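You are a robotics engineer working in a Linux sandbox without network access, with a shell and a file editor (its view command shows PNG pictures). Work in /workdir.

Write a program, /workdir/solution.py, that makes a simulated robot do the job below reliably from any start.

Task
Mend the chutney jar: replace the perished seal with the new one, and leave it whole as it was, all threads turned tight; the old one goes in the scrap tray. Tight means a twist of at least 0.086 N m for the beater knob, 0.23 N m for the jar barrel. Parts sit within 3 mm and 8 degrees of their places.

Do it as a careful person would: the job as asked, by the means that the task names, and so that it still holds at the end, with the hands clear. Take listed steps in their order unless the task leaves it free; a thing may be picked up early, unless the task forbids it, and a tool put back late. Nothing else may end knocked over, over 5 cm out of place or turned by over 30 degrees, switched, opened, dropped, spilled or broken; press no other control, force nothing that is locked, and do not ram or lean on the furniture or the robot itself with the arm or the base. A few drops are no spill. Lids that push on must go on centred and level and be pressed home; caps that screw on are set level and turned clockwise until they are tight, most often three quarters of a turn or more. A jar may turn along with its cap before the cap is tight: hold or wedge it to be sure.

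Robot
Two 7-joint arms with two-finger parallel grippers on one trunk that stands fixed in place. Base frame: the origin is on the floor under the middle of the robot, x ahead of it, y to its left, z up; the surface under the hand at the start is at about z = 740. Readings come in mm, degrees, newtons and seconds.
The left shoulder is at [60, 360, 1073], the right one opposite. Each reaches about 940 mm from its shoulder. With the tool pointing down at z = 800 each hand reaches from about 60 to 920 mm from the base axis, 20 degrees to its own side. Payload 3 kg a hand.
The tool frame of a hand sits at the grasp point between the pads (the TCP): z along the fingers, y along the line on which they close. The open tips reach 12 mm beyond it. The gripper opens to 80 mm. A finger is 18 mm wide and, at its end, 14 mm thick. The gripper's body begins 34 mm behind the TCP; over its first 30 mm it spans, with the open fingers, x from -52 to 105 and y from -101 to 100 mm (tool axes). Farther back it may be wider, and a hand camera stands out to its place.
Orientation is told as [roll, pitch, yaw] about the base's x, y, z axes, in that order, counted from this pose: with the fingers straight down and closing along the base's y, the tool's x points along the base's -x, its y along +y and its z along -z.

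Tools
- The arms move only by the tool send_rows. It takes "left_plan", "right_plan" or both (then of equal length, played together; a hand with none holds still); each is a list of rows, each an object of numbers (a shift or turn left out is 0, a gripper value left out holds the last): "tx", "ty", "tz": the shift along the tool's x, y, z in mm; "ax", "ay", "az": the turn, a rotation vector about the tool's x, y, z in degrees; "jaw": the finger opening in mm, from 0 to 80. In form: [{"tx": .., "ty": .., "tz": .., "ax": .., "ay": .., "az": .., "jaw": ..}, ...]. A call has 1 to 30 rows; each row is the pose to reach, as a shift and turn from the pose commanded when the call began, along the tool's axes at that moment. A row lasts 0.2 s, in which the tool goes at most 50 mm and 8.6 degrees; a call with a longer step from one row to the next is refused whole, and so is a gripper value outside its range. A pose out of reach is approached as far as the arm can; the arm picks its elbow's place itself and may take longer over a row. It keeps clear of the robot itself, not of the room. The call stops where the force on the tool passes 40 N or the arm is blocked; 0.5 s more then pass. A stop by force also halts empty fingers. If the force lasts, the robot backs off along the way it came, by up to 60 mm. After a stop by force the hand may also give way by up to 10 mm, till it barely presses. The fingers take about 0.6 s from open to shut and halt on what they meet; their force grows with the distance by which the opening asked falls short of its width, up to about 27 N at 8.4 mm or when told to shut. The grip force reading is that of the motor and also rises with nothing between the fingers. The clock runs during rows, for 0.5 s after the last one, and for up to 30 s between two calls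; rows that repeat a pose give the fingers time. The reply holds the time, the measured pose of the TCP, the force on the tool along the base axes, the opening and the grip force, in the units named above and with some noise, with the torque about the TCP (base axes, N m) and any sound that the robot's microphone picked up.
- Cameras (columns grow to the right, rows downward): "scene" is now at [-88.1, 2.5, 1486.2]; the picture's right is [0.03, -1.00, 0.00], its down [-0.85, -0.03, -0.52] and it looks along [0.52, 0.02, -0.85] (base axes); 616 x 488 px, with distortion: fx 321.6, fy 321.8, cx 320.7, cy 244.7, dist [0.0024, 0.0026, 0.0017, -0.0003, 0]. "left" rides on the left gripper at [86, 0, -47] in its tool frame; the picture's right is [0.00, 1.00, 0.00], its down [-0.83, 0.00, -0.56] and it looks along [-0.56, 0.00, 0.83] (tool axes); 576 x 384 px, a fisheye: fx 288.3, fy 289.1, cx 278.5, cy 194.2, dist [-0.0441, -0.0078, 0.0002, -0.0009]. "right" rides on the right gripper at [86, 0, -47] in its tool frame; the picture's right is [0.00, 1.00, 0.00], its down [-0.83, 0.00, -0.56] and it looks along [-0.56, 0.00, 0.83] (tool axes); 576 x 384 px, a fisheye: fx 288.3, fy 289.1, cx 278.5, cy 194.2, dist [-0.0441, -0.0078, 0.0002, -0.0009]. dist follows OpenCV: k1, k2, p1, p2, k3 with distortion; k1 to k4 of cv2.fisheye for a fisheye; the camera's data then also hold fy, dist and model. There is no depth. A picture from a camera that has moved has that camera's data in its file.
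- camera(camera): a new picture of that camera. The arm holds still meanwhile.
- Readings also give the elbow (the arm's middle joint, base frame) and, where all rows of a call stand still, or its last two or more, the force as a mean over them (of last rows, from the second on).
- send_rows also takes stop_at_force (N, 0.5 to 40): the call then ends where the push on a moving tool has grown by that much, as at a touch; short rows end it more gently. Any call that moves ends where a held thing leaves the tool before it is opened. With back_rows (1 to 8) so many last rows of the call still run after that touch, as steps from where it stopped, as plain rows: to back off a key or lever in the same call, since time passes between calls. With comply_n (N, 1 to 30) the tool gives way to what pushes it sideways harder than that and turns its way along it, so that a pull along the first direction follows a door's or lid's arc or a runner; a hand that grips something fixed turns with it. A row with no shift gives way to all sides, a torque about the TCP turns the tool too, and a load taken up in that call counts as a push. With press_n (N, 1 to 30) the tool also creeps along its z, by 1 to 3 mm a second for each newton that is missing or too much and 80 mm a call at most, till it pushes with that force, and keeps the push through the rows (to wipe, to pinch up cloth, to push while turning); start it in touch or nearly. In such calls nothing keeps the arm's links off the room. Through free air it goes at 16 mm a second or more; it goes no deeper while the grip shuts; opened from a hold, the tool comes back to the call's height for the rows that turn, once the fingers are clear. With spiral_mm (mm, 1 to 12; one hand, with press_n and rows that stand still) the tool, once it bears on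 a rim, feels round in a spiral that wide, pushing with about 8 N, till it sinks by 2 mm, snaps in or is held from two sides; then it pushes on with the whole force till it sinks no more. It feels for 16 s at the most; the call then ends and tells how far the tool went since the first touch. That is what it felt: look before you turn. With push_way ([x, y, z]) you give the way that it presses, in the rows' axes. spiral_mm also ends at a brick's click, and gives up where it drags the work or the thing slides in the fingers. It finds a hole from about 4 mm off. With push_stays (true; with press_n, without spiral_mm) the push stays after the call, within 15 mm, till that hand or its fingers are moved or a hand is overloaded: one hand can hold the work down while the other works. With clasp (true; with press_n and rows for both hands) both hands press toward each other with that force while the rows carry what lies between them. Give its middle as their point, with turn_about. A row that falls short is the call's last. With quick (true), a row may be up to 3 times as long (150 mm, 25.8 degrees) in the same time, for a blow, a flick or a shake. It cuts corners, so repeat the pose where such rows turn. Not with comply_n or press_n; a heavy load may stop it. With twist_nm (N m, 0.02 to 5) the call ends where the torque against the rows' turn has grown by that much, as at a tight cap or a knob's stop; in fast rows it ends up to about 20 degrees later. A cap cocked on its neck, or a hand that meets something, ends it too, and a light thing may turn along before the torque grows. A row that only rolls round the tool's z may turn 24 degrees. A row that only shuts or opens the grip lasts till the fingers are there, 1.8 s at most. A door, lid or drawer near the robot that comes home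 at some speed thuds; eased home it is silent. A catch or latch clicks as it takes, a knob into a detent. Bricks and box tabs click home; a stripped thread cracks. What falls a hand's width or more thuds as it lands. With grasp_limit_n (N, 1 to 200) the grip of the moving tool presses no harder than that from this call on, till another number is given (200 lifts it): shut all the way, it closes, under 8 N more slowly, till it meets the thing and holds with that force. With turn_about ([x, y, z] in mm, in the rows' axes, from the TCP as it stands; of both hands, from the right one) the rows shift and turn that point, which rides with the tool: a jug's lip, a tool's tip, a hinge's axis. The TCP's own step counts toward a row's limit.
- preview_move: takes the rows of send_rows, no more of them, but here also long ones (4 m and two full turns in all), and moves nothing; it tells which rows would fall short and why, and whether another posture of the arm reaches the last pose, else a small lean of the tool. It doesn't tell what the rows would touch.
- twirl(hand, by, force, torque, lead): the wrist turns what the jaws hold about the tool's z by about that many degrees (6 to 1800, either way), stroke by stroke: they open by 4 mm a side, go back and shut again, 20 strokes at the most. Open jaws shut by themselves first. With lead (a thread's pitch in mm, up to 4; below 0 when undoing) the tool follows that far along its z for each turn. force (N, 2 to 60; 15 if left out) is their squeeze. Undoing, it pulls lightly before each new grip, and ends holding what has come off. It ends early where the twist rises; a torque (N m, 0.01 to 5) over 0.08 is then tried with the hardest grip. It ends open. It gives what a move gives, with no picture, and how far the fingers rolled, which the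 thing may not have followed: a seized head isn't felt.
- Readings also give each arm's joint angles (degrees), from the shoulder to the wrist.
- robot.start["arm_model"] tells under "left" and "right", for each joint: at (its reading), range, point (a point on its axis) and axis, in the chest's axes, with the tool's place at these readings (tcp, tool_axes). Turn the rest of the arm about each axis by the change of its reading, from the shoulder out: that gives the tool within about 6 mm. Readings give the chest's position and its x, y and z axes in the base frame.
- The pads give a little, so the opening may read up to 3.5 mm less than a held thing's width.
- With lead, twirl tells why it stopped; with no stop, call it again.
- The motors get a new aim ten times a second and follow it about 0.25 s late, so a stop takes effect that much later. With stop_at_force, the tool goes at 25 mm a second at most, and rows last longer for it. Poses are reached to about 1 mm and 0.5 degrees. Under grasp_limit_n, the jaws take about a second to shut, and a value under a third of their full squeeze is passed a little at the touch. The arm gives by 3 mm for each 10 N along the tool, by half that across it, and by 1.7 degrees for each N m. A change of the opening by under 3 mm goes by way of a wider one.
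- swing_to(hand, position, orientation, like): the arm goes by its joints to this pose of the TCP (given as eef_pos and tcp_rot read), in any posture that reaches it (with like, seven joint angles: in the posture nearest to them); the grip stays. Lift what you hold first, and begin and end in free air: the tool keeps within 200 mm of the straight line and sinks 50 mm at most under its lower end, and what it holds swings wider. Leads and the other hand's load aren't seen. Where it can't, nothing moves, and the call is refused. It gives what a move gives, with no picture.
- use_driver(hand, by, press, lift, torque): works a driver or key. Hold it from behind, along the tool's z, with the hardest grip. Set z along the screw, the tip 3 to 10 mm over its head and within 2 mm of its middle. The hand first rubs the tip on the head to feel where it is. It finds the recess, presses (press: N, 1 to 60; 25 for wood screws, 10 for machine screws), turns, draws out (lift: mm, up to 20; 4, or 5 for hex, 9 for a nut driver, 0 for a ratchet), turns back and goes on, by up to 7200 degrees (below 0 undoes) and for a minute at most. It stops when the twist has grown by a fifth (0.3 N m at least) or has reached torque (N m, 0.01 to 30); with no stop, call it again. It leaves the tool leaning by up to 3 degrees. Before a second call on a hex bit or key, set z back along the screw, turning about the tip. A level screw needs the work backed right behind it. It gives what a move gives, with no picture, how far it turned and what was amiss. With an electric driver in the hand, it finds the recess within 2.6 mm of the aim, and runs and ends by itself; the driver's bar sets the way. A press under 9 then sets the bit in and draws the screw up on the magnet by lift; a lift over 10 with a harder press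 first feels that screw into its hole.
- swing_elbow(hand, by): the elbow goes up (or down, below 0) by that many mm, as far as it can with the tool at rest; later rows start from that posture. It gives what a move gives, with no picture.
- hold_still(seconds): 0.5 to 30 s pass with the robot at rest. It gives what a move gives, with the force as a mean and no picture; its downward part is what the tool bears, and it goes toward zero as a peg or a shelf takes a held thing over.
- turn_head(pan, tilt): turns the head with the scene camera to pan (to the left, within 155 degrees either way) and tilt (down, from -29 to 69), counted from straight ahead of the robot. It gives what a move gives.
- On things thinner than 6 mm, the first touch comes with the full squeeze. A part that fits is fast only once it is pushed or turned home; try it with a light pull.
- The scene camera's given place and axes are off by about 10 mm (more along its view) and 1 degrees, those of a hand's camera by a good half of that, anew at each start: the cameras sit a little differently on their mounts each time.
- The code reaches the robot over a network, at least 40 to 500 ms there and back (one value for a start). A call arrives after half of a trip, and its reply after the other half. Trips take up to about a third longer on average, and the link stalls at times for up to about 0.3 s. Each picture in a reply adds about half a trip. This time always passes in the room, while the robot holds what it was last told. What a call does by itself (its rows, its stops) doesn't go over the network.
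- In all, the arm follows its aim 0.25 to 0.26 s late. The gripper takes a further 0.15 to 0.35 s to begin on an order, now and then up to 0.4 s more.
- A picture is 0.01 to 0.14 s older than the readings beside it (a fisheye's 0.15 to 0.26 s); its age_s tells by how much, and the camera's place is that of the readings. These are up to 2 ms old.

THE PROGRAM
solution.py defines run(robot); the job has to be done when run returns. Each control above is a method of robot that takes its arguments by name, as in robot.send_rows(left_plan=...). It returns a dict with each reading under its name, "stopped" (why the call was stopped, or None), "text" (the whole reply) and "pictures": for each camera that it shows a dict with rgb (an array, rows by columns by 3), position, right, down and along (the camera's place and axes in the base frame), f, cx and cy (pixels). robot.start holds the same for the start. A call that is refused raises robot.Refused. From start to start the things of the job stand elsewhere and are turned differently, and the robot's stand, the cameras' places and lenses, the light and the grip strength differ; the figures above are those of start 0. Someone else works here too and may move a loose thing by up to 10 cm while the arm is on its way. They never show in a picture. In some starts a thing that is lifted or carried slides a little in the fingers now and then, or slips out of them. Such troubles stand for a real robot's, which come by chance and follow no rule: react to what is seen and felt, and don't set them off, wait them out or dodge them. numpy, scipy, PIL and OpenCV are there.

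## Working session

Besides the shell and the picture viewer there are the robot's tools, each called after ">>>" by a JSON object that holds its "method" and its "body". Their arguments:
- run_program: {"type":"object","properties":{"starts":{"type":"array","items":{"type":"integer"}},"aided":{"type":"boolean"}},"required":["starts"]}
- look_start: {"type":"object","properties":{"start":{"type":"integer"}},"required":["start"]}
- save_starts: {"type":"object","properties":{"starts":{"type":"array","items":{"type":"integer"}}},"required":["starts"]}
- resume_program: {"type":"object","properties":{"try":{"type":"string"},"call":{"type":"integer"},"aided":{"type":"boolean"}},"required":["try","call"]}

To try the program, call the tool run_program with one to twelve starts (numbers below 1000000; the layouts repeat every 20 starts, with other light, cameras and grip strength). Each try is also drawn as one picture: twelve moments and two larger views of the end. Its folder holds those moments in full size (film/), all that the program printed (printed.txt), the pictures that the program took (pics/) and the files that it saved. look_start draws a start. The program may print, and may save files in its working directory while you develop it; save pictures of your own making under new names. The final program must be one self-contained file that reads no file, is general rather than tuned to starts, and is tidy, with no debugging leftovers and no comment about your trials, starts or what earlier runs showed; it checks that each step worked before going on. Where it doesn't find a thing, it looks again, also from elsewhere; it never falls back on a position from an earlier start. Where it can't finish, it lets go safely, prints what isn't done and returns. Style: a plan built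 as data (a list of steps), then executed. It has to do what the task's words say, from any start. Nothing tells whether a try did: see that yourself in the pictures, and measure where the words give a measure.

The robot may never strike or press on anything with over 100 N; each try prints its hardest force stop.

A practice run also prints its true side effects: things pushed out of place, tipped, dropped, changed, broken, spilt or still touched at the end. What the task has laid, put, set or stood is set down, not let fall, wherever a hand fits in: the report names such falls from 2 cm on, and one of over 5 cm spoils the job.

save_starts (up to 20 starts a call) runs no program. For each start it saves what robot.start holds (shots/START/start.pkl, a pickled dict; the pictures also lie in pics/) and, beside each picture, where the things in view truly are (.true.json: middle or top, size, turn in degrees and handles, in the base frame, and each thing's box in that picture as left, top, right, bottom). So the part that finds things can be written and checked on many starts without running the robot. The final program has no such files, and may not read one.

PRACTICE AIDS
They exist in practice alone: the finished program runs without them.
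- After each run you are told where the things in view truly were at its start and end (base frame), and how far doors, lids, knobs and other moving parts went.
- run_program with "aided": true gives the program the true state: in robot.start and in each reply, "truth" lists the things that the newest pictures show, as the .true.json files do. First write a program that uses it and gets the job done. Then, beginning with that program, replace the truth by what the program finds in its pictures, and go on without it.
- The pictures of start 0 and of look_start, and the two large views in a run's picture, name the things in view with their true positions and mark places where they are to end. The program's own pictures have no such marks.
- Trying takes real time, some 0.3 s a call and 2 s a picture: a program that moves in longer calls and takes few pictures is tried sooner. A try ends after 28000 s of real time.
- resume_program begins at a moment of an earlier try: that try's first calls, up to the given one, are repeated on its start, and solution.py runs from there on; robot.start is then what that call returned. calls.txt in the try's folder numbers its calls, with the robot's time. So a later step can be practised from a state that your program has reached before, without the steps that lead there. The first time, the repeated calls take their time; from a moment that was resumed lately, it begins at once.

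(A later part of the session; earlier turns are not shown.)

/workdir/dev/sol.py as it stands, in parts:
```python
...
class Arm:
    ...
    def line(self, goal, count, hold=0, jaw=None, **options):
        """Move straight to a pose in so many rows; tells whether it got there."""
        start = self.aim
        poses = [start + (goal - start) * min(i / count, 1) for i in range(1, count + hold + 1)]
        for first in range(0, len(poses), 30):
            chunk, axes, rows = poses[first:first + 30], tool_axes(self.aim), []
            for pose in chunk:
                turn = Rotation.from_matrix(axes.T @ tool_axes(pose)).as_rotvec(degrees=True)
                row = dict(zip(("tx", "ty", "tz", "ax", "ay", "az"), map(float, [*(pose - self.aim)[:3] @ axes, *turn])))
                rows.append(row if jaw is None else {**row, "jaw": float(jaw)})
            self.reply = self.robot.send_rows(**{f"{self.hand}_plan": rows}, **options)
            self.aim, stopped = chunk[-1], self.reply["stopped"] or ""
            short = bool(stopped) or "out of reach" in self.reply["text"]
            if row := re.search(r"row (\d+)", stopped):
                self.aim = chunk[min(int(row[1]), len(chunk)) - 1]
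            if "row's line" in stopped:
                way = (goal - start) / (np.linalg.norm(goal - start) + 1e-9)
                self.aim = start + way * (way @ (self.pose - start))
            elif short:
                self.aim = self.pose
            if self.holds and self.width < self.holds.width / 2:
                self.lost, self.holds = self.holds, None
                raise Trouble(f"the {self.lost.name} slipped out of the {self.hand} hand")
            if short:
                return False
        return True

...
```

```bash
cd /workdir && sed -n 700,1240p dev/sol.py
```

```text
                view = arm.look()
                place = spot(view, at_height(xy, guess[2]), 130)
                if place is not None:
                    return place, view
        raise Trouble(f"the {name} is nowhere to be seen")

    def find_jar(self, arm, yaw=0):
        """Measure the jar's axis on what is uppermost; gives the view."""
        if LID in self.on_jar:
            shape, base, height = LID_SHAPE, self.on_jar[LID], 935
        elif BARREL in self.on_jar:
            shape, base, height = NEAR_RIM_SHAPE if arm.holds else BARREL_SHAPE, self.on_jar[BARREL], 925
        else:
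            shape, base, height = FOOT_SHAPE, FOOT_RING, self.level(arm) + (50 if arm.holds is BARREL else 4)
        place, view = self.find(arm, "jar", lambda view, guess, span: trusted(view.search(shape, guess, span), shape, span),
                                at_height(self.jar, base), lambda _: (height, yaw))
        self.jar = place[:2]
        return view

    def floors(self, around, span):
        """What a part could lie on near a place: middle, radius and height."""
        ledges = [(self.tray, 60, TRAY_FLOOR), (self.board, 60, SPARE_SEAT), (self.jar, 65, HOLDER_PLATE), (self.jar, 35, FOOT_TOP)]
        return [(around, span, TABLE)] + [ledge for ledge in ledges if apart(ledge[0], around) < span + ledge[1]]

    def taken(self, but):
        return [self.jar] + [place[:2] for part, place in self.loose.items() if part is not but]

    def find_part(self, arm, part):
        """Measure a loose part's place; where it has gone, search all that it could lie on.  Gives the view."""
        def search(view, guess, span):
            def likely(place):
                return apart(taken, place).min() > 10 and (tint is None or view.tinted(place, shape[0].height, tint))

            shape, tint = (SCRAPPED_SHAPE, None) if (part, guess[2]) == (OLD, TRAY_FLOOR) else (part.shape, part.tint)
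            return view.search(shape, guess, span, likely)

        def spot(view, guess, span):
            hits = [search(view, guess, span)]
            if span > 20:
                hits += [search(view, at_height(middle, z), radius) for middle, radius, z in self.floors(guess, span) if z != guess[2]]
            return trusted(max(hits, key=lambda hit: hit[1]), part.shape, span)

        def stance(guess):
            heights = [top + 18 if apart(middle, guess) < radius + 60 else top - 30
                       for middle, radius, top in self.obstacles(part) if top < 900 and apart(middle, guess) < radius + 150]
            return max(heights + [guess[2] + part.height + 55]), self.free_yaw(arm, part, guess)

        taken = self.taken(part)
        self.loose[part], view = self.find(arm, part.name, spot, self.loose[part], stance)
        if (part, self.loose[part][2]) == (NEW, SPARE_SEAT):
            self.board = self.loose[part][:2]
        return view

    def find_tray(self, arm):
        def spot(view, guess, span):
            place, score = spot_tray(view, guess, span)
            if score > 0.7:
                return guess if apart(place, guess) < 5 else place

        self.tray, _ = self.find(arm, "scrap tray", spot, self.tray, lambda _: (875, 0))

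    # ---- handling parts

    def grasp(self, arm, part, place, yaw):
        """Close on a part whose underside is at a place; tells whether the fingers are on it."""
        self.travel(arm, place, yaw)
        if abs(arm.width - opening(part)) > 3:
            arm.jaw(opening(part))
        if apart(arm.aim, place) > 3 or abs(arm.aim[5] - yaw) > 1:
            arm.move(place, yaw=yaw)
        if not arm.go(place, place[2] + part.grip + 4, step=5, stop_at_force=5):
            return False
        arm.settle(place, place[2] + part.grip, stop_at_force=5)
        arm.jaw(0)
        arm.off_centre = (arm.pose[:2] - place[:2]) @ heading(arm.aim[5])
        return abs(arm.width - part.width) < 2

    def grasp_on_jar(self, arm, part, height, yaw=0):
        return self.grasp(arm, part, at_height(self.jar, height), self.beater_yaw if part is BEATER else yaw)

    def raise_off_jar(self, arm, part):
        arm.holds = part
        self.on_jar.pop(part, None)
        arm.move(z=max(arm.aim[2] + 4, part.rim + part.grip + 4), step=4, stop_at_force=8)

    def set_down(self, arm, place):
        """Lower the held part until it is borne, which is early if it has slid in the fingers, and let go."""
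        part = arm.holds
        self.travel(arm, place, self.free_yaw(arm, part, place))
        rest = place[2] + part.grip
        if arm.go(place, rest + 11, step=5, stop_at_force=5) and arm.touch(rest - 6) > rest + 2:
            arm.touch(rest - 6)
        require(rest - 5 < arm.pose[2] < place[2] + part.height + FINGER_TIP + 1, f"the {part.name} cannot be set down here")
        self.loose[part] = at_height(arm.pose, place[2])
        arm.jaw(opening(part))
        arm.move(z=place[2] + part.height + 30, step=15)

    def park(self, arm, users=()):
        self.shunned.append(self.free_spot(arm.holds, {arm, *users}))
        self.set_down(arm, self.shunned[-1])
        self.shunned.pop()

    def fetch(self, part, goal, users):
        """Pick a loose part up, if need be handing it over by way of the table; gives the arm that holds it."""
        users = [arm for arm in users if arm.reaches(goal)] or [min(users, key=lambda arm: arm.span(goal))]
        for _ in range(5):
            arm = self.use(self.arm_for(self.loose[part], users))
            view, place = self.find_part(arm, part), self.loose[part]
            if arm is not self.arm_for(place, [arm]):
                continue
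            yaw = self.free_yaw(arm, part, place, self.between_arms(arm, view, place) if part is BEATER else None)
            require(self.grasp(arm, part, place, yaw), f"the fingers missed the {part.name}")
            arm.holds = part
            del self.loose[part]
            arm.move(z=arm.aim[2] + 12, step=4, stop_at_force=8)
            if arm in users:
                return arm
            self.park(arm, users[:1])
        raise Trouble(f"the {part.name} is out of reach")

    @staticmethod
    def between_arms(arm, view, place):
        """The yaws that put the fingers between the beater's arms."""
        yaw = (arm.side * (beater_angle(view, place) + 45) + 60) % 90 - 60
        return [arm.side * yaw, arm.side * (yaw - 90)]

    def offer(self, arm, part):
        """Feel a held part into its place on the jar, trying around the axis where it lands on the rim."""
        above, inside = part.rim + part.grip + 2.5, part.rim + part.grip - 2.4
        centre = self.jar + arm.off_centre * heading(arm.aim[5])
        self.travel(arm, centre, arm.aim[5])
        arm.move(centre, above + 10, step=6, stop_at_force=4)
        for shift in [0, *nudges(0.9, 1.8)]:
            arm.settle(centre + shift, above, stop_at_force=3)
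            if arm.touch(inside - 2, step=0.7) < inside:
                return
            arm.move(z=above, step=2)
        raise Trouble(f"the {part.name} does not go into its place")

    def bring(self, part):
        """Set a loose part on the jar and keep hold of it; gives the arm."""
        arm = self.fetch(part, self.jar, self.arms if part is NEW else self.arms[:1])
        self.find_jar(arm, self.beater_yaw if part is BEATER else 0)
        self.offer(arm, part)
        rest, centre = part.rest + part.grip, arm.pose[:2]
        for shift in nudges(0.6, 1.1):
            if arm.pose[2] < rest + 7 or arm.touch(rest + 3, force=6, step=3) < rest + 7:
                break
            arm.go(centre + shift)
        if arm.touch(rest - 5) > rest + 1.5:
            arm.touch(rest - 5, force=6)
        require(abs(arm.pose[2] - rest) < 2.2, f"the {part.name} stops {arm.pose[2] - rest:.0f} mm off its place")
        arm.holds, self.on_jar[part] = None, part.rest
        return arm

    def take_hold(self, part):
        """Get hold of a part on the jar, bringing it there if need be; gives the arm."""
        if part not in self.on_jar:
            return self.bring(part)
        arm = self.use(self.arms[0])
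        view = self.find_jar(arm)
        if part is BEATER:
            self.beater_yaw = self.between_arms(arm, view, at_height(self.jar, part.seat))[0]
        require(self.grasp_on_jar(arm, part, self.on_jar[part]), f"the fingers missed the {part.name}")
        return arm

    def release(self, arm, part):
        arm.jaw(opening(part))
        arm.move(z=self.level(arm), step=15)

    def regrip(self, arm, part, yaw):
        arm.jaw(opening(part))
        arm.move(self.jar, self.on_jar[part] + part.grip, yaw)
        arm.settle(self.jar, arm.aim[2])
        require(abs(arm.jaw(0) - part.width) < 2.5, f"the fingers missed the {part.name}")

    @staticmethod
    def comes_free(arm, part):
        """Lift a threaded part little by little and weigh it; it is lowered again if the thread has it."""
        start = arm.aim[2]
        for lift in (4, 7):
            arm.move(z=start + lift, step=2)
            if arm.borne() > part.thread.weight:
                arm.move(z=start, step=2)
                return False
        return True

    @staticmethod
    def tighten(arm, thread):
        """Turn on in small steps until the twist stands; gives the highest mean of three steps."""
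        twists, best = [0, 0], 0
        while len(twists) < 16 and best < thread.tight and abs(arm.aim[5] - arm.mid_yaw) < 150:
            arm.go(yaw=arm.aim[5] - thread.creep)
            twists.append(arm.read("wrist_torque")[2])
            best = max(best, np.mean(twists[-3:]))
            if len(twists) > 7 and best < thread.snug / 2 or twists[-1] > 1.5 * thread.tight:
                return max(best, twists[-1])
        return best

    def top_of(self, arm, part):
        """Feel how high the top of a part on the jar is."""
        top = part.seat + part.height + FINGER_TIP
        arm.move(self.jar + (part is BARREL) * 33 * heading(arm.aim[5] + 90), top + 12, jaw=0, step=8, hold=2)
        felt = arm.touch(top - 4) - FINGER_TIP
        arm.move(z=self.level(arm), step=15)
        return felt

    # ---- the steps

    def survey(self):
        """Map the bench with the scene camera."""
        self.clear_off()
        for pan in (None, 0, 20, -20):
            if pan is not None:
                self.robot.turn_head(pan=pan, tilt=48)
            view = View(self.robot.camera(camera="scene")["pictures"]["scene"], (640, 0))
            self.table, self.leaflet = map_table(view)
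            jar, tray, board = map_things(view, self.table)
            if all(place is not None for place in (jar, tray, board)):
                break
        else:
            raise Trouble("the jar, the tray and the spares board are not all in view")
        self.jar, self.tray, self.board = jar, at_height(tray, TRAY_FLOOR), board
        self.share_work(REACH - 25)

    def calibrate(self):
        """Learn from the lid how each hand's camera sits, and by how much the map is off."""
        if self.setbacks:
            self.survey()
        lid = at_height(self.jar, LID.seat)
        for arm in self.arms[::-1]:
            arm.mount = np.zeros(6)
            for yaw in (0, 60, -40):
                self.use(arm).move(arm.within_reach(lid), 1000, -arm.side * yaw, jaw=80, hold=3)
                seen, score = sight_lid(arm.look(), lid, 60 if yaw == 0 else 120)
                if score > 0.5:
                    break
            require(score > 0.5, "the jar is nowhere to be seen")
            lid, views = at_height(seen, LID.seat), []
            for z, yaw in ((1000, 0), (925, 50), (925, -40), (925, -130)):
                arm.move(arm.within_reach(lid), z, arm.side * yaw, step=20, hold=3)
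                views.append(arm.look())
            arm.mount, lid, misfit = fit_mount(views, lid)
            require(misfit < 60, f"the {arm.hand} camera's views of the lid disagree")
        require(apart(lid, self.jar) < 45 or self.setbacks, "the jar is not where the map has it")
        shift = lid[:2] - self.jar
        self.jar, self.board, self.tray[:2] = lid[:2], self.board + shift, self.tray[:2] + shift
        self.table, self.leaflet = (ndimage.shift(mask, shift / MAP_STEP, order=0) for mask in (self.table, self.leaflet))
        self.loose[NEW] = at_height(self.board, SPARE_SEAT)

    def pull_off(self, part):
        """Pull the lid off while the other hand holds the barrel from the side."""
        if part in self.loose:
            return
        arm, helper = self.arms
        self.find_jar(self.use(arm))
        toward = -helper.side * min(abs(bearing(self.jar - helper.shoulder)) + 32, 70 if helper is self.left else 85)
        hold = np.r_[self.jar, 811, 0, 82, toward + 180]
        back = np.r_[-tool_axes(hold)[:, 2], 0, 0, 0]
        arm.move(self.jar, 935, toward + 180 * helper.side, jaw=opening(part))
        helper.jaw(80)
        helper.swing(hold + 100 * back + (0, 0, 70, 0, 0, 0), SIDEWAYS)
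        for distance, step in ((80, 30), (10, 5)):
            helper.move(hold + distance * back, (hold + distance * back)[2], step=step, stop_at_force=8)
        require(abs(helper.jaw(0) - BARREL.width) < 4, "the fingers missed the barrel")
        require(self.grasp_on_jar(arm, part, part.seat, arm.aim[5]), "the fingers missed the lid")
        arm.move(z=arm.aim[2] + 12, step=2)
        require(abs(arm.width - part.width) < 2 and arm.borne() < 2, "the lid did not come off")
        self.raise_off_jar(arm, part)
        helper.jaw(80)
        helper.withdraw()
        self.park(arm)

    def unscrew(self, part):
        """Undo a thread until only the part's own weight hangs on the hand, and park the part."""
        if part in self.loose:
            return
        arm, thread = self.use(self.arms[0]), part.thread
        self.find_jar(arm)
        first = arm.mid_yaw - STROKE / 2
        require(self.grasp_on_jar(arm, part, self.on_jar[part], first), f"the fingers missed the {part.name}")
        for _ in range(2 * thread.strokes):
            height = min(self.on_jar[part] + thread.lead * STROKE / 360, part.rest + 1)
            arm.move(yaw=first + 8)
            arm.move(z=height + part.grip, yaw=first + STROKE)
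            self.on_jar[part] = height
            if height > part.rest + 0.5 and self.comes_free(arm, part):
                self.raise_off_jar(arm, part)
                return self.park(arm)
            self.regrip(arm, part, first)
        raise Trouble(f"the {part.name} does not come off its thread")

    def lift_off(self, part):
        """Draw a part off the spindle and park it."""
        if part not in self.loose:
            arm = self.take_hold(part)
            self.raise_off_jar(arm, part)
            self.park(arm)

    def scrap(self, part):
        """Lay the perished seal in the scrap tray and see that it lies there."""
        if part in self.on_jar:
            arm = self.take_hold(part)
            self.raise_off_jar(arm, part)
            if not arm.reaches(self.tray):
                self.park(arm, self.arms)
        if part in self.loose:
            arm = self.fetch(part, self.tray, self.arms)
        self.find_tray(arm)
        self.set_down(arm, self.tray)
        self.find_part(arm, part)
        require(self.loose[part][2] == TRAY_FLOOR, f"the {part.name} is not in the tray")

    def slide_on(self, part):
        """Put a part on the spindle; it is felt to lie at its height."""
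        if part not in self.on_jar:
            self.release(self.bring(part), part)

    def screw_on(self, part):
        """Run a part down its thread, tighten it and feel that its top is at its height."""
        arm, thread = self.take_hold(part), part.thread
        first, advance = arm.mid_yaw + STROKE / 2, thread.lead * STROKE / 360
        for _ in range(2 * thread.strokes):
            self.regrip(arm, part, first)
            gentle = self.on_jar[part] - 2 * advance < part.seat
            arm.go(z=arm.aim[2] - advance - 0.3, yaw=first - STROKE, turn=12 if gentle else 24, twist_nm=thread.snug)
            self.on_jar[part] = max(part.seat, self.on_jar[part] - advance * (first - arm.aim[5]) / STROKE)
            if arm.reply["stopped"] and self.tighten(arm, thread) > thread.enough:
                self.release(arm, part)
                self.on_jar[part] = self.top_of(arm, part) - part.height
                if abs(self.on_jar[part] - part.seat) < 2:
                    self.on_jar[part] = part.seat
                    return
                break
        else:
            self.release(arm, part)
        self.unscrew(part)
        raise Trouble(f"the {part.name} did not get tight on its seat")

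    def press_on(self, part):
        """Press the lid home and see that it sits level at its height."""
        arm = self.take_hold(part)
        arm.touch(part.seat + part.grip - 9, force=18)
        self.release(arm, part)
        arm.move(self.jar, 935, hold=3)
        place, score = arm.look().refine(LID_SHAPE, at_height(self.jar, part.seat), 3)
        require(score > 0.6 and abs(place[2] - part.seat) < 1.2 and apart(place, self.jar) < 2.5, "the lid is not home")

    def clear_off(self):
        for arm in self.arms:
            arm.withdraw()

    # ---- troubles

    def recover(self):
        """Empty the hands, and park what they held or lost."""
        for arm in self.arms:
            part = arm.holds
            if part and part.thread and apart(arm.aim, self.jar) < 10 and not self.comes_free(arm, part):
                self.leave_on_thread(arm, part)
            elif part:
                arm.move(z=max(arm.aim[2], self.level(arm)), step=8)
            else:
                arm.jaw(80 if arm.sideways or arm.width > 60 else max(arm.width, 44))
        for arm in self.arms:
            if arm.sideways:
                arm.withdraw()
        for arm in self.arms:
            if arm.holds:
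                self.park(arm)
            if arm.lost:
                self.retrieve(arm, arm.lost)
                arm.lost = None
        if self.jar is not None:
            self.share_work(REACH + 10)

    def retrieve(self, arm, part):
        """Pick up and park a part that slipped out of a hand; near the jar it may have fallen into its place."""
        fell_from = self.loose.setdefault(part, at_height(arm.pose, TABLE))
        if apart(fell_from, self.jar) < 120 and arm.span(self.jar) < REACH + 25:
            for height in [SPINDLE_STEP] * (part.seat < SPINDLE_STEP and not part.thread) + [part.rest]:
                if self.grasp_on_jar(arm, part, height):
                    del self.loose[part]
                    if part.thread and not self.comes_free(arm, part):
                        return self.leave_on_thread(arm, part)
                    self.raise_off_jar(arm, part)
                    return self.park(arm)
                self.release(arm, part)
        self.set_upright(arm, part)
        self.park(self.fetch(part, self.loose[part], [arm]))

    def inspect(self, arm, part, xy, z, span):
        """Look at a place from three sides; gives the best fit of a part there, and the views."""
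        views = []
        for yaw in (-50, 40, 130):
            arm.move(z=max(arm.aim[2], self.level(arm)), jaw=80)
            if arm.go(arm.within_reach(xy), max(z, self.level(arm)), -arm.side * yaw, hold=3):
                views.append(arm.look())
        require(len(views) > 1, f"the {arm.hand} hand cannot look for the {part.name}")
        return *sight_fallen(views, part, self.floors(xy, span), self.taken(part)), views

    def find_fallen(self, arm, part):
        """Search the table ever farther from where a part was; gives an arm that reaches it, its middle, its axis and a view."""
        stations = [self.loose[part][:2] + shift for shift in [0, *nudges(170, 300)]]
        for station in stations:
            if not any(arm.span(station) < REACH + 60 for arm in self.arms) or apart(MAP[self.table], station).min() > 20 \
                    or self.leaflet.any() and apart(MAP[self.leaflet], station).min() < 110:
                continue
            score, centre, span = 1, station, 120
            for z in (890, 0):
                arm = self.use(self.arm_for(centre, [arm]))
                score, centre, axis, views = self.inspect(arm, part, centre, z, span)
                if score < 0.3:
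                    break
                span = 16
            else:
                if part is not KNOB and part.radius < 30:
                    axis = axis * np.sign(axis[2]) * (-1 if part is BEATER and centre[2] > TABLE + 6 else 1)
                return arm, centre, axis, views[1]
        raise Trouble(f"the {part.name} is nowhere to be seen")

    def set_upright(self, arm, part):
        """Find a fallen part.  One that is not upright is taken to the idle arm's side, where there is room to turn it."""
        turner, room = self.arms[1], None
        for _ in range(8):
            arm, centre, axis, view = self.find_fallen(arm, part)
            tilt, self.loose[part] = np.degrees(np.arccos(axis[2])), at_height(centre, TABLE)
            if tilt < 14 and centre[2] < TABLE + depth(SOLIDS[part.name], axis) + 2.5:
                return
            require(arm.span(centre) < REACH + 25, f"the {part.name} is out of reach")
            room = self.free_spot(part, [turner], roomy=True) if room is None else room
            outward = bearing(room[:2] - turner.shoulder)
            if part is BEATER and abs(axis[2]) > 0.7:
                across, turns = beater_angle(view, centre - (0, 0, 4)) + 45, 90
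            elif abs(axis[2]) > 0.95:
                across, turns = outward, 45
            else:
                across, turns = bearing(axis), 90 if abs(axis[2]) < 0.3 and part.radius < 20 else 180
            if arm is turner and apart(centre, room) < 30:
                yaw = nearest(across, outward, turns if tilt > 150 else 180)
                pitches = np.array(PITCHES[::-1 if axis[:2] @ heading(yaw) > 0 else 1]) * min(tilt / np.ptp(PITCHES), 1)
                self.shift(arm, part, centre, axis, room, (yaw, yaw), pitches)
            else:
                yaws = dict.fromkeys(nearest(across, -arm.side * yaw, turns) for yaw in (30, 75, -15, 120, -45))
                yaw = self.free_yaw(arm, part, centre - (0, 0, part.grip - 5), list(yaws))
                spot = room if arm.reaches(room) else self.free_spot(part, self.arms)
                self.shift(arm, part, centre, axis, spot, (yaw, nearest(yaw + outward - across, -30 * arm.side, 180)), (0, 0))
                arm = turner
        raise Trouble(f"the {part.name} cannot be set upright")

    def shift(self, arm, part, centre, axis, spot, yaws, pitches):
        """Take a fallen part by its widest piece and lay it down at a spot, turned about the fingers' line of closing."""
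        yaw, turn = yaws[0], pitches[1] - pitches[0]
        solid, back = SOLIDS[part.name], leaning(pitches[0], yaw)
        hold = centre + axis * np.sign(round(axis @ back)) * max(solid[0][2] - 10, 0) + back * (9 if turn else 5.5)
        lowest = TABLE + (15.7 if turn else 13.5)
        hold[2] = max(hold[2], lowest)
        high = TABLE + np.linalg.norm(hold - centre) + np.hypot(part.radius, part.height / 2) + 15
        self.travel(arm, hold, yaw)
        arm.move(hold, yaw=yaw, pitch=pitches[0], turn=8, jaw=min(80, 2 * part.radius + 14))
        arm.move(z=hold[2] + 6, step=5, stop_at_force=5)
        arm.settle(hold, hold[2], pitches[0], stop_at_force=5)
        require(arm.jaw(0) > 3, f"the fingers missed the {part.name}")
        arm.go(z=high if turn else self.level(arm) + hold[2] - lowest, step=5, stop_at_force=8)
        arm.go(spot, yaw=yaws[1], pitch=pitches[1], step=20, turn=8)
        tipped = Rotation.from_rotvec(np.r_[turn * heading(yaw + 90), 0], degrees=True)
        rest = max(TABLE + depth(solid, tipped.apply(axis)) + tipped.apply(hold - centre)[2], lowest)
        if arm.go(z=rest + 8, step=5, stop_at_force=5):
            arm.touch(max(rest - 4, lowest))
        arm.jaw(min(80, 2 * part.radius + 20))
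        self.loose[part] = at_height(arm.pose, TABLE)
        arm.move(z=self.level(arm) + 10, step=15)
        arm.move(yaw=arm.aim[5], turn=8)

    def leave_on_thread(self, arm, part):
        """Start a part that has caught on its thread by a quarter turn, so that it can go on either way."""
        arm.touch(part.rest + part.grip - 4)
        self.on_jar[part] = part.rest
        self.regrip(arm, part, arm.mid_yaw)
        arm.move(yaw=arm.aim[5] - 90)
        self.release(arm, part)

    def give_up(self):
        """Set down whatever is still held, and take the hands away."""
        for arm in self.arms:
            if arm.holds:
                arm.touch(TABLE + arm.holds.grip - 6, step=3)
            arm.jaw(80)
        self.clear_off()


PLAN = [
    (Job.survey,),
    (Job.calibrate,),
    (Job.pull_off, LID),
    (Job.unscrew, BARREL),
    (Job.unscrew, KNOB),
    (Job.lift_off, BEATER),
    (Job.lift_off, BRASS),
    (Job.lift_off, NYLON),
    (Job.scrap, OLD),
    (Job.slide_on, NEW),
    (Job.slide_on, NYLON),
    (Job.slide_on, BRASS),
    (Job.slide_on, BEATER),
    (Job.screw_on, KNOB),
    (Job.screw_on, BARREL),
    (Job.press_on, LID),
    (Job.clear_off,),
]
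ATTEMPTS = 7


def describe(step):
    return " ".join([step[0].__name__.replace("_", " "), *(f"the {part.name}" for part in step[1:])])


def perform(job, action, *arguments):
    """Run a step, after a setback anew and with empty hands; tells whether it worked."""
    for job.setbacks in range(ATTEMPTS):
        try:
            if job.setbacks and action is not Job.give_up:
                job.recover()
            action(job, *arguments)
            return True
        except (Trouble, job.robot.Refused) as trouble:
            print(f"  {trouble}")
    return False


def run(robot):
    job = Job(robot)
    for index, step in enumerate(PLAN):
        print(describe(step))
        if not perform(job, *step):
            perform(job, Job.give_up)
            print("Not done:", ", ".join(map(describe, PLAN[index:])))
            return
    print("The jar is mended.")
```

```bash
cd /workdir && cat dev/topple.py dev/launch.py dev/log.py dev/opts.py tmp/trip.py tmp/park2.py; cat dev/slips.py; cat lg lt; ls runs | tail -30
```

```text
# harness only: topples each part after it is parked, then lets the program recover it
import sol, numpy as np, traceback
TN={'lid':'chutney jar lid','barrel':'jar barrel','knob':'beater knob','beater':'wire beater'}
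def install(robot,brief,only=None,seed=0,lean=0.35):
    rng=np.random.default_rng(int(abs(robot.start['right_eef_pos'][0])*10+abs(robot.start['left_ft_force'][0])*1e5)+seed)
    J=sol.Job; park0=J.park; insp=J.inspect; st=dict(busy=False,done=set())
    def truth(part): t=robot.truth[TN.get(part.name,part.name)]; return np.array(t['centre']),t['tilt']
    def inspect(job,arm,part,xy,z,span):
        robot.tag=('far_' if span>50 else 'near_')+part.name.split()[0]
        r=insp(job,arm,part,xy,z,span); c,t=truth(part)
        robot.say('   INSPECT',part.name,span,'score %.2f'%r[0],*([r[1],'tilt %.0f'%np.degrees(np.arccos(r[2][2])),'toward %.0f'%sol.bearing(r[2])] if r[1] is not None else []),'true',c,t)
        st.setdefault('seq',[]).append(t)
        return r
    J.inspect=inspect
    def park(job,arm,users=()):
        part=arm.holds
        if st['busy'] or part in st['done'] or only and part.name not in only: return park0(job,arm,users)
        st['busy']=True; st['done'].add(part); st['seq']=[]
        try:
            small=part.radius<30
            if small and rng.random()<lean:
                b=sol.bearing(job.free_spot(part,{arm})[:2]-job.jar); yaw=(b+180+40*arm.side)%360-180-40*arm.side
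                yaw=np.clip(yaw,-40*arm.side-120,-40*arm.side+120)
                job.travel(arm,job.jar+rng.uniform(62,85)*sol.heading(b),yaw); arm.go(yaw=yaw,pitch=rng.uniform(30,55),turn=8)
                arm.go(z=800,step=5,stop_at_force=3); arm.jaw(sol.opening(part)); arm.go(z=880,step=15); arm.go(yaw=yaw,turn=8)
                job.loose[part]=sol.at_height(arm.pose,740)
            else:
                park0(job,arm,job.arms); turner=job.arms[1]; spot=job.free_spot(part,[turner],roomy=True)
                arm=job.fetch(part,spot,[turner]); job.set_down(arm,spot)
                yaw=sol.bearing(spot[:2]-arm.shoulder)+rng.uniform(-25,25)
                solid=sol.SOLIDS[part.name]; axis=np.array([0,0,1.]); centre=job.loose[part]+(0,0,sol.depth(solid,axis))
                if part is sol.BEATER:
                    a=sol.beater_angle(job.find_part(arm,part),job.loose[part])+45; yaw=yaw+(a-yaw+45)%90-45
                sense=rng.choice([-1,1])
                if part in (sol.LID,sol.BEATER):
                    h=centre+9*sol.leaning(-30,yaw); h[2]=max(h[2],755.7)
                    job.travel(arm,h,yaw); arm.go(h,yaw=yaw,pitch=-30,turn=8,jaw=sol.opening(part) if part is sol.BEATER else 80); arm.go(z=h[2]+5,step=5,stop_at_force=5); arm.settle(h,h[2],-30); arm.jaw(0)
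                    arm.go(z=830,step=8); arm.go(yaw=yaw,pitch=88,turn=8); arm.go(z=795,step=4,stop_at_force=3); arm.jaw(80); arm.go(z=880,step=15); arm.go(yaw=yaw,turn=8)
                else: job.shift(arm,part,centre,axis,spot,(yaw,yaw),sol.PITCHES[::sense])
                if part in (sol.KNOB,sol.BARREL) and rng.random()<0.35:
                    if part is not sol.LID or 1:
                        try:
                            arm,centre,axis,view=job.find_fallen(arm,part)
                            if abs(axis[2])<0.5:
                                yaw=sol.nearest(sol.bearing(axis),yaw,180)
                                job.shift(arm,part,centre,axis,spot,(yaw,yaw),sol.PITCHES[::1 if axis[:2]@sol.heading(yaw)>0 else -1])
                        except sol.Trouble as e: robot.say('>>>   h',e)
            robot.say('   TOPPLED',part.name)
            job.loose[part]=job.loose[part]+np.r_[rng.uniform(-60,60,2),0]
            for k in range(3):
                try:
                    job.setbacks=2*k
                    job.set_upright(arm,part); arm=job.fetch(part,job.jar,job.arms[:1]); park0(job,arm); break
                except sol.Trouble as e:
                    robot.say('>>>   ',e); st['seq'].append(str(e)[-14:]); job.recover()
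            job.setbacks=0
            robot.tag='x'; arm.go(z=max(arm.aim[2],830),hold=2); arm.look()
            seq=[x for i,x in enumerate(st['seq']) if i==0 or x!=st['seq'][i-1]]
            brief.append(f"  {part.name[:3]}{seq}>{truth(part)[1]}".replace(', ',',').replace("'",''))
        finally: st['busy']=False
    J.park=park
    sol.PLAN[8:]=[(J.lift_off,sol.OLD)]
    sol.ATTEMPTS=2
import sys,time,traceback,os,functools
sys.path.insert(0,'/workdir/dev')
import numpy as np
import sol
from log import Log
np.set_printoptions(precision=2,suppress=True)
EXTRA=os.path.exists('/workdir/dev/EXTRA')
def hook(robot):
    sol.print=lambda *a:(robot.say('>>>',*a),robot.tr(),brief.append(' '.join(map(str,a))))
    J=sol.Job; init=J.__init__
    def __init__(s,r): init(s,r); robot.job=s
    J.__init__=__init__
    def wrap(cls,name,after):
        f=getattr(cls,name)
        @functools.wraps(f)
        def g(s,*a,**k):
            if name=='find': robot.tag=a[1].split()[-1] if 'washer' not in a[1] and 'seal' not in a[1] else a[1].split()[0]; robot.tag+='_held' if a[0].holds else ''
            r=f(s,*a,**k); after(s,a,r); return r
        setattr(cls,name,g)
    def found(s,a,r):
        robot.say('   FOUND',a[1],r[0]); arm=a[0]
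        if EXTRA and not arm.holds and a[1]!='scrap tray' and (a[1]!='jar' or len(s.on_jar) in (7,6,5,1)):
            y,z=arm.aim[5],arm.aim[2]; m=arm.mid_yaw
            for yy in (m+90,m-90):
                arm.go(z=max(z,840),yaw=yy); arm.go(z=z,hold=3); robot.tag='opp_'+a[1].split()[0]+str(len(s.on_jar)); arm.look()
            arm.go(z=max(z,840),yaw=y); arm.go(z=z)
    wrap(J,'find',found)
    tg=J.tighten
    def tighten(arm,thread):
        r=tg(arm,thread); robot.say('   TWIST',r); brief.append(f'  tw{r:.2f}'); return r
    J.tighten=staticmethod(tighten)
    wrap(J,'top_of',lambda s,a,r:robot.say('   TOP',a[1].name,r-a[1].seat-a[1].height))
    wrap(J,'offer',lambda s,a,r:robot.say('   OFFERED',a[1].name,a[0].aim[:2]-s.jar))
    wrap(J,'free_spot',lambda s,a,r:robot.say('   SPOT',a[0].name,r))
    wrap(J,'calibrate',lambda s,a,r:robot.say('   CAL',[(x.hand,x.mount) for x in s.arms],s.jar,s.tray,s.board))
    se=sol.View.search
    def search(v,shape,guess,span,*a):
        r=se(v,shape,guess,span,*a)
        if v.mount.any(): robot.say('   search',span,r[0],round(float(r[1]),2))
        return r
    sol.View.search=search
    fm=sol.fit_mount
    def fit_mount(*a): r=fm(*a); robot.say('   fit',*r); return r
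    sol.fit_mount=fit_mount
brief=[]
def run(robot,main=None):
    t0=time.time(); robot=Log(robot); hook(robot)
    if os.path.exists('/workdir/dev/opts.py'): exec(open('/workdir/dev/opts.py').read(),dict(globals(),robot=robot))
    try: (main or sol.run)(robot)
    except Exception: print(traceback.format_exc()[-260:]); robot.say(traceback.format_exc())
    out=[]
    for i,b in enumerate(brief):
        if b.startswith(' ') or i==len(brief)-1: out.append(b.strip()[:90])
    print('|'.join(out)[-600:],'; real min',round((time.time()-t0)/60))
import pickle,time,sys,re,inspect
import numpy as np
class Log:
    """robot wrapper: writes every call to log.txt, pickles the pictures"""
    def __init__(s,robot,keep=True):
        s.r=robot; s.start=robot.start; s.Refused=robot.Refused; s.truth={}; s.n=0; s.tag=''; s.note(s.start); s.mounts={}; s.last=None; s.f=open('log.txt','w',buffering=1); s.keep=keep; s.job=None
    def say(s,*a): print(*a,file=s.f)
    def note(s,rep):
        for x in rep.get('truth') or []: s.truth[x['name']]=x
    def __getattr__(s,name):
        def call(**k):
            try: rep=getattr(s.r,name)(**k)
            except s.Refused as e: s.say('REFUSED',name,e); raise
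            s.n+=1; s.note(rep); s.rep=rep
            if name=='camera':
                m=s.mounts.get(k['camera'])
                if s.job is not None and k['camera']!='scene': m=getattr(s.job,k['camera']).mount
                if s.keep: pickle.dump(dict(pic=rep['pictures'][k['camera']],truth=rep.get('truth'),all=dict(s.truth),rep=s.last,cam=k['camera'],mount=m),open(f'{s.n:03d}_{s.tag.replace(" ","_")}.pkl','wb'))
                s.say(s.n,'camera',k['camera'],s.tag); return rep
            if 't' in rep:
                s.last={a:b for a,b in rep.items() if a not in('pictures',)}
                h=k.get('hand') or ('left' if 'left_plan' in k else 'right'); g=lambda a:rep.get(h+'_'+a)
                o={a[:5]:b for a,b in k.items() if 'plan' not in a and a not in('hand','like','orientation','position','quick')}
                st=rep.get('stopped') and re.sub(r'stopped in |\(\w+ hand\): |the force on the tool changed.*|; the commanded.*','',rep['stopped'])
                line=' '.join(map(str,[s.n,name[:5].replace('send_',''),h[0],o or '','t',rep['t'],'p',g('eef_pos'),'r',g('tcp_rot'),'F',g('ft_force'),'Tz',g('wrist_torque')[2],'w',g('gripper_width'),g('gripper_force'),'e',[round(x) for x in g('elbow')],*(['heard='+str(rep['heard'])] if rep.get('heard') else []),*(['STOP',st] if st else []),'j',[round(x) for x in g('joint angles')],*re.findall(r'the (\w+ \w+ leant.*)',rep['text']),*(['REACH'] if 'out of reach' in rep['text'] else [])]))
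                s.say(line.replace(', ',',').replace("'",''))
            return rep
        return call
    def tr(s,*names): s.say('      TRUTH',*[f"{n[-12:]}{t['centre']}y{t['yaw']}t{t['tilt']}".replace('.0','').replace(', ',',') for n,t in s.truth.items() if 'centre' in t and (not names or any(x in n for x in names))])
import topple
topple.install(robot,brief,lean=0)
import sys; sys.path.insert(0,'tmp'); sys.path.insert(0,'dev')
from ft import crop,sheet,TN
import pickle,glob,re,numpy as np,sol
np.set_printoptions(precision=1,suppress=True)
PART={p.name.split()[0]:p for p in (sol.LID,sol.BARREL,sol.KNOB,sol.BEATER,sol.BRASS,sol.NYLON,sol.OLD,sol.NEW)}
def triples(pats,kind,name='*'):
    for d in sorted(sum((glob.glob('/workdir/runs/'+p+'_*') for p in pats),[])):
        fs=sorted(glob.glob(f'{d}/*_{kind}_{name}.pkl'),key=lambda f:int(f.split('/')[-1].split('_')[0])); grp=[]
        n=lambda f:int(f.split('/')[-1].split('_')[0])
        for f in fs:
            if grp and (n(f)-n(grp[-1])>4 or len(grp)==3): 
                if len(grp)==3: yield grp
                grp=[]
            grp.append(f)
        if len(grp)==3: yield grp
def load(grp):
    ds=[pickle.load(open(f,'rb')) for f in grp]; part=PART[grp[0][:-4].split('_')[-1]]
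    t=ds[-1]['all'][TN.get(part.name,part.name)]; c=np.array(t['centre']); h=ds[0]['cam']; xy=np.array(ds[-1]['rep'][h+'_eef_pos'])
    return part,c,t['tilt'],xy,[sol.View(d['pic'],xy,d['mount']) for d in ds],ds[-1]['all']
def shown(V,solid,c,axis,fine=60):
    got={}; g0=V.grain
    def g(points,blur): got['p']=points; return g0(points,blur)
    ray=V.eye-c; near=sol.unit(ray-(ray@axis)*axis); frame=np.stack([near,np.cross(axis,near),axis])
    points,steps=sol.wire_frame(solid,fine); sight=sol.unit(frame@ray-points)+1e-6; ok=np.ones(len(points),bool)
    closest=-(points*sight)[...,:2].sum(-1)/sol.apart(sight,(0,0))**2
    for radius,low,high in solid:
        a,b=((end-points[:,2])/sight[...,2] for end in (low+0.3,high-0.3)); e,l=np.minimum(a,b).clip(0),np.maximum(a,b)
        ok&=(l<0)|(sol.apart(points,-closest.clip(e,l)[...,None]*sight)>0.96*radius)
    return V.project(c+points@frame)[ok]
import sys; sys.path.insert(0,'/workdir/dev')
import pickle,glob,json,numpy as np,cv2
from sol import *
import sol
class R: pass
tiles=[]
for n in range(20):
    st=pickle.load(open(f'/workdir/shots/{n}/start.pkl','rb')); r=R(); r.start=st
    f=sorted(glob.glob(f'/workdir/runs/0*_start{n}/003_.pkl'))
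    pic=pickle.load(open(f[-1],'rb'))['pic'] if f else st['pictures']['scene']
    if pic['rgb'].shape[1]!=616: pic=st['pictures']['scene']; f=[]
    j=Job(r); v=View(pic,(640,0)); j.table,j.leaflet=map_table(v); jar,tray,board=map_things(v,j.table)
    if jar is None or tray is None or board is None: print(n,'unseen'); continue
    j.jar,j.tray,j.board=jar,at_height(tray,TRAY_FLOOR),board
    if j.right.span(jar)>max(750,j.left.span(jar)): j.arms=[j.left,j.right]
    j.loose[NEW]=at_height(board,SPARE_SEAT); a=j.arms[0]; out=[]
    img=np.zeros(MAP.shape[:2]+(3,),np.uint8); img[j.table]=90; img[j.leaflet]=255; img[(a.span(MAP)<REACH)&j.table]=130
    def draw(p,r,c): cv2.circle(img,tuple(int(x) for x in ((p[:2]-MAP[0,0])/MAP_STEP)[::-1]),int(r/MAP_STEP),c,-1)
    draw(jar,64,(255,100,0)); draw(tray,55,(0,0,255)); draw(board,50,(0,160,200))
    for p in (LID,BARREL,KNOB,BEATER,BRASS,NYLON,OLD,NEW):
        j.on_jar.pop(p,None); users={a}
        if p is OLD:
            if a.reaches(tray): continue
            users=set(j.arms)
        if p is NEW:
            j.loose.pop(OLD,None)
            if any(x.reaches(board) and x.reaches(jar) for x in j.arms): continue
            users=set(j.arms); del j.loose[NEW]
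        try: s=j.free_spot(p,users)
        except Trouble as e: out.append(str(e)); continue
        j.loose[p]=s; draw(s,p.radius,{LID:(255,200,0),BARREL:(255,0,255),OLD:(0,0,0),NEW:(0,100,255)}.get(p,(0,255,0)))
        out.append(f'{p.name[:3]} {apart(s,jar):.0f}'+(f'/{apart(s,j.loose[BARREL]):.0f}' if BARREL in j.loose and p is not BARREL else ''))
    out=[]
    for p in (LID,BARREL,KNOB):
        try: s=j.free_spot(p,[j.arms[1]],True); out.append(f'{p.name[:3]}{s[:2].astype(int)}'.replace(' ',','))
        except Trouble: out.append(p.name[:3]+'-')
    print(n,a.hand[0],' '.join(out))
    t=cv2.resize(img[::-1,::-1],None,fx=0.75,fy=0.75); t=np.ascontiguousarray(t); cv2.putText(t,str(n),(5,20),0,0.6,(255,255,255)); tiles.append(t)
while len(tiles)%5: tiles.append(tiles[0]*0)
cv2.imwrite('/workdir/tmp/park.png',np.vstack([np.hstack(tiles[i:i+5]) for i in range(0,len(tiles),5)]))
# harness only: lets go of the carried part at random moments
import numpy as np
def install(robot, brief, P=0.35, seed=0, only=None, most=99):
    rng=np.random.default_rng(int(abs(robot.start['right_eef_pos'][0])*10+abs(robot.start['left_ft_force'][0])*1e5)+seed)
    orig=robot.__getattr__('send_rows'); st=dict(part=None,rows=0,when=None,n=0,again=None)
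    def send_rows(**k):
        hand='left' if 'left_plan' in k else 'right'; arm=getattr(robot.job,hand); rows=k[hand+'_plan']
        if not any(a.holds for a in robot.job.arms): st['part']=None
        if arm.holds is None: return orig(**k)
        if st['part'] is not arm.holds:
            ok=rng.random()<P and (only is None or arm.holds.name in only) and st['n']<most and st['again'] is not arm.holds
            st.update(part=arm.holds,rows=0,when=rng.integers(2,38) if ok else None,again=None)
        if st['when'] is not None and st['rows']+len(rows)>st['when']:
            i=st['when']-st['rows']; name=arm.holds.name; w=arm.width+4.5
            rows=[dict(r) for r in (rows+[rows[-1]]*3)[:min(30,i+4)]]
            for r in rows[i:]: r['jaw']=min(80,w)
            k=dict(k); k[hand+'_plan']=rows
            orig(**k); orig(**{hand+'_plan':[{}]*2}); rep=dict(orig(**{hand+'_plan':[{'jaw':0}]}))
            st.update(when=None,n=st['n']+1,again=arm.holds)
            robot.tag='slip'; robot.camera(camera=hand)
            t=[t for n,t in robot.truth.items() if name.split()[-1]==n.split()[-1] and name.split()[0] in n]
            robot.say('   INJECT',name,'from',np.round(rep[hand+'_eef_pos']),'jar',np.round(robot.job.jar),'->',[(x['centre'],x['tilt']) for x in t])
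            rep['stopped']=f'stopped in row {len(rows)}: the held thing left the tool'
            return rep
        st['rows']+=len(rows)
        return orig(**k)
    robot.send_rows=send_rows
#!/bin/bash
# lg run start range
sed -n $3p /workdir/runs/$1_start$2/log.txt | grep -v TRUTH | sed 's/ t [0-9.]* p / /; s/ e \[[-0-9,]*\]//; s/ j \[[-0-9,]*\]//; s/ Tz -\?0.0[0-9]*//' | cut -c1-${4:-140}
#!/bin/bash
# lt run start : the eventful lines
grep -E "STOP|REACH|>>>  |INSPECT|TOPPLED|heard=th|REFUSED|Error" /workdir/runs/$1_start$2/log.txt | grep -v "stop_: 2.5" | sed 's/ t [0-9.]* p / /; s/ Tz -\?0.0[0-9]*//; s/the force on the tool passed.*), *//; s/the [a-z]* hand did not get through: stopped in//; s/ j \[.*//; s/  */ /g; s/INSPECT//' | cut -c1-${3:-130}
029_start12
029_start13
029_start14
029_start2
029_start3
029_start6
029_start7
029_start9
030_start15
030_start16
030_start17
030_start18
030_start19
030_start4
030_start5
030_start8
031_start102
031_start107
031_start108
031_start110
031_start117
031_start120
031_start121
031_start124
031_start133
031_start135
032_start124
034_start5
035_start17
035_start5
```

```bash
cd /workdir && cat tmp/t1.py; cat tmp/ft.py | head -30; for d in runs/0{1,2,3}*_start*; do if [ -f $d/log.txt ] && ! grep -q INJECT $d/log.txt; then grep -H "slipped out" $d/log.txt | sed 's/log.txt:>>> *//; s/runs.//; s/slipped out of the//'; fi; done; ls runs/035_start5 runs/035_start17 runs/034_start5 | grep -E "far_|near_" | sed 's/^[0-9]*_//' | sort | uniq -c
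```

```text
from trip import *
ims=[]; seen=set()
for name in ('lid','barrel'):
  for grp in triples(['035'],'near',name):
    part,c,tilt,xy,views,_=load(grp)
    if (name,tilt) in seen: continue
    seen.add((name,tilt)); solid=sol.SOLIDS[name]
    s,p,a=sol.sight_fallen(views,part,[(xy,16,740)],[(0,0)])
    if tilt==0 and a[2]<0: a=-a
    print(name,tilt,round(s,2),p-c,round(np.degrees(np.arccos(a[2]))))
    for V in views[:2]: ims.append(crop(V,p,48 if name=='lid' else 75,shown(V,solid,p,a),S=240))
sheet(ims,6,'tmp/a.png')
import sys,pickle,glob,time,numpy as np,cv2
sys.path.insert(0,'dev'); import sol,fall
np.set_printoptions(precision=1,suppress=True)
TN={'lid':'chutney jar lid','barrel':'jar barrel','knob':'beater knob','beater':'wire beater'}
CASES=[('031_start108','nylon washer',(233,236,239)),('031_start102','thrust washer',(386,389,392,395)),('025_start1','new seal',(323,326,329)),
('025_start5','lid',(58,61,68)),('026_start19','lid',(558,561,564)),('025_start7','nylon washer',(245,250,253)),('026_start13','barrel',(493,496,499)),
('026_start15','knob',(528,530,543)),('026_start15','knob',(728,744,759)),('026_start8','knob',(218,221,224)),('026_start14','beater',(211,233,237)),('031_start120','beater',(350,356,359)),('026_start16','perished seal',(249,252,255))]
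def crop(V,c,R,pts=None,S=120):
    u=V.project(c); R=R/V.pixel(c); k=S/2/R
    M=np.array([[k,0,S/2-u[0]*k],[0,k,S/2-u[1]*k]])
    im=cv2.warpAffine(np.ascontiguousarray(V.picture['rgb'][...,::-1]),M,(S,S),flags=cv2.INTER_CUBIC)
    for p in pts if pts is not None else []: 
        q=(M@[*p,1]).round().astype(int)
        if 0<=q.min() and q.max()<S: im[q[1],q[0]]=(0,255,255)
    return im
def sheet(ims,cols,out):
    S=ims[0].shape[0]; M=np.zeros((S*((len(ims)+cols-1)//cols),S*cols,3),np.uint8)
    for k,i in enumerate(ims): M[k//cols*S:k//cols*S+S,k%cols*S:k%cols*S+S]=i
    cv2.imwrite(out,M)
if __name__=='__main__':
  ims=[]
  for run,name,ns in CASES:
    ds=[pickle.load(open(glob.glob(f'runs/{run}/{n:03d}_*.pkl')[0],'rb')) for n in ns]
    t=ds[-1]['all'][TN.get(name,name)]; c=np.array(t['centre'])
    views=[sol.View(d['pic'],c,d['mount']) for d in ds]
    t0=time.time(); H=fall.search(views,name,c+(20,-30,0),110)
    s,p,a,s0=H[0]
    print(run,name[:6],'t',t['tilt'],'err',p-c,'tilt %.0f'%np.degrees(np.arccos(a[2])),'s %.2f/%.2f'%(s,s0),'others',[f'{h[0]:.2f}@{np.linalg.norm(h[1]-c):.0f}/{np.degrees(np.arccos(h[2][2])):.0f}' for h in H[1:4]],'%.0fs'%(time.time()-t0))
    for V in views[-3:]: ims.append(crop(V,p,1.5*max(fall.extent(fall.SOLIDS[name],0.6),12),fall.trace(V,fall.SOLIDS[name],p[None],a,fall.extent(fall.SOLIDS[name],0)/8,1,1,show=True)))
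  sheet(ims,12,'tmp/a.png')
024_start21/the beater  right hand
024_start32/the perished seal  right hand
024_start42/the beater  right hand
029_start0/the barrel  right hand
029_start0/the knob  right hand
029_start13/the perished seal  right hand
029_start3/the barrel  right hand
029_start3/the knob  right hand
029_start6/the barrel  right hand
029_start6/the knob  right hand
029_start9/the barrel  right hand
029_start9/the knob  right hand
031_start102/the perished seal  right hand
031_start102/the thrust washer  right hand
031_start108/the nylon washer  right hand
031_start120/the beater  right hand
031_start121/the nylon washer  right hand
031_start135/the knob  right hand
     78 far_barrel.pkl
      3 far_beater.pkl
      9 far_knob.pkl
     57 far_lid.pkl
      6 far_nylon.pkl
      6 far_perished.pkl
     78 near_barrel.pkl
      3 near_beater.pkl
      9 near_knob.pkl
     54 near_lid.pkl
      6 near_nylon.pkl
      6 near_perished.pkl
```

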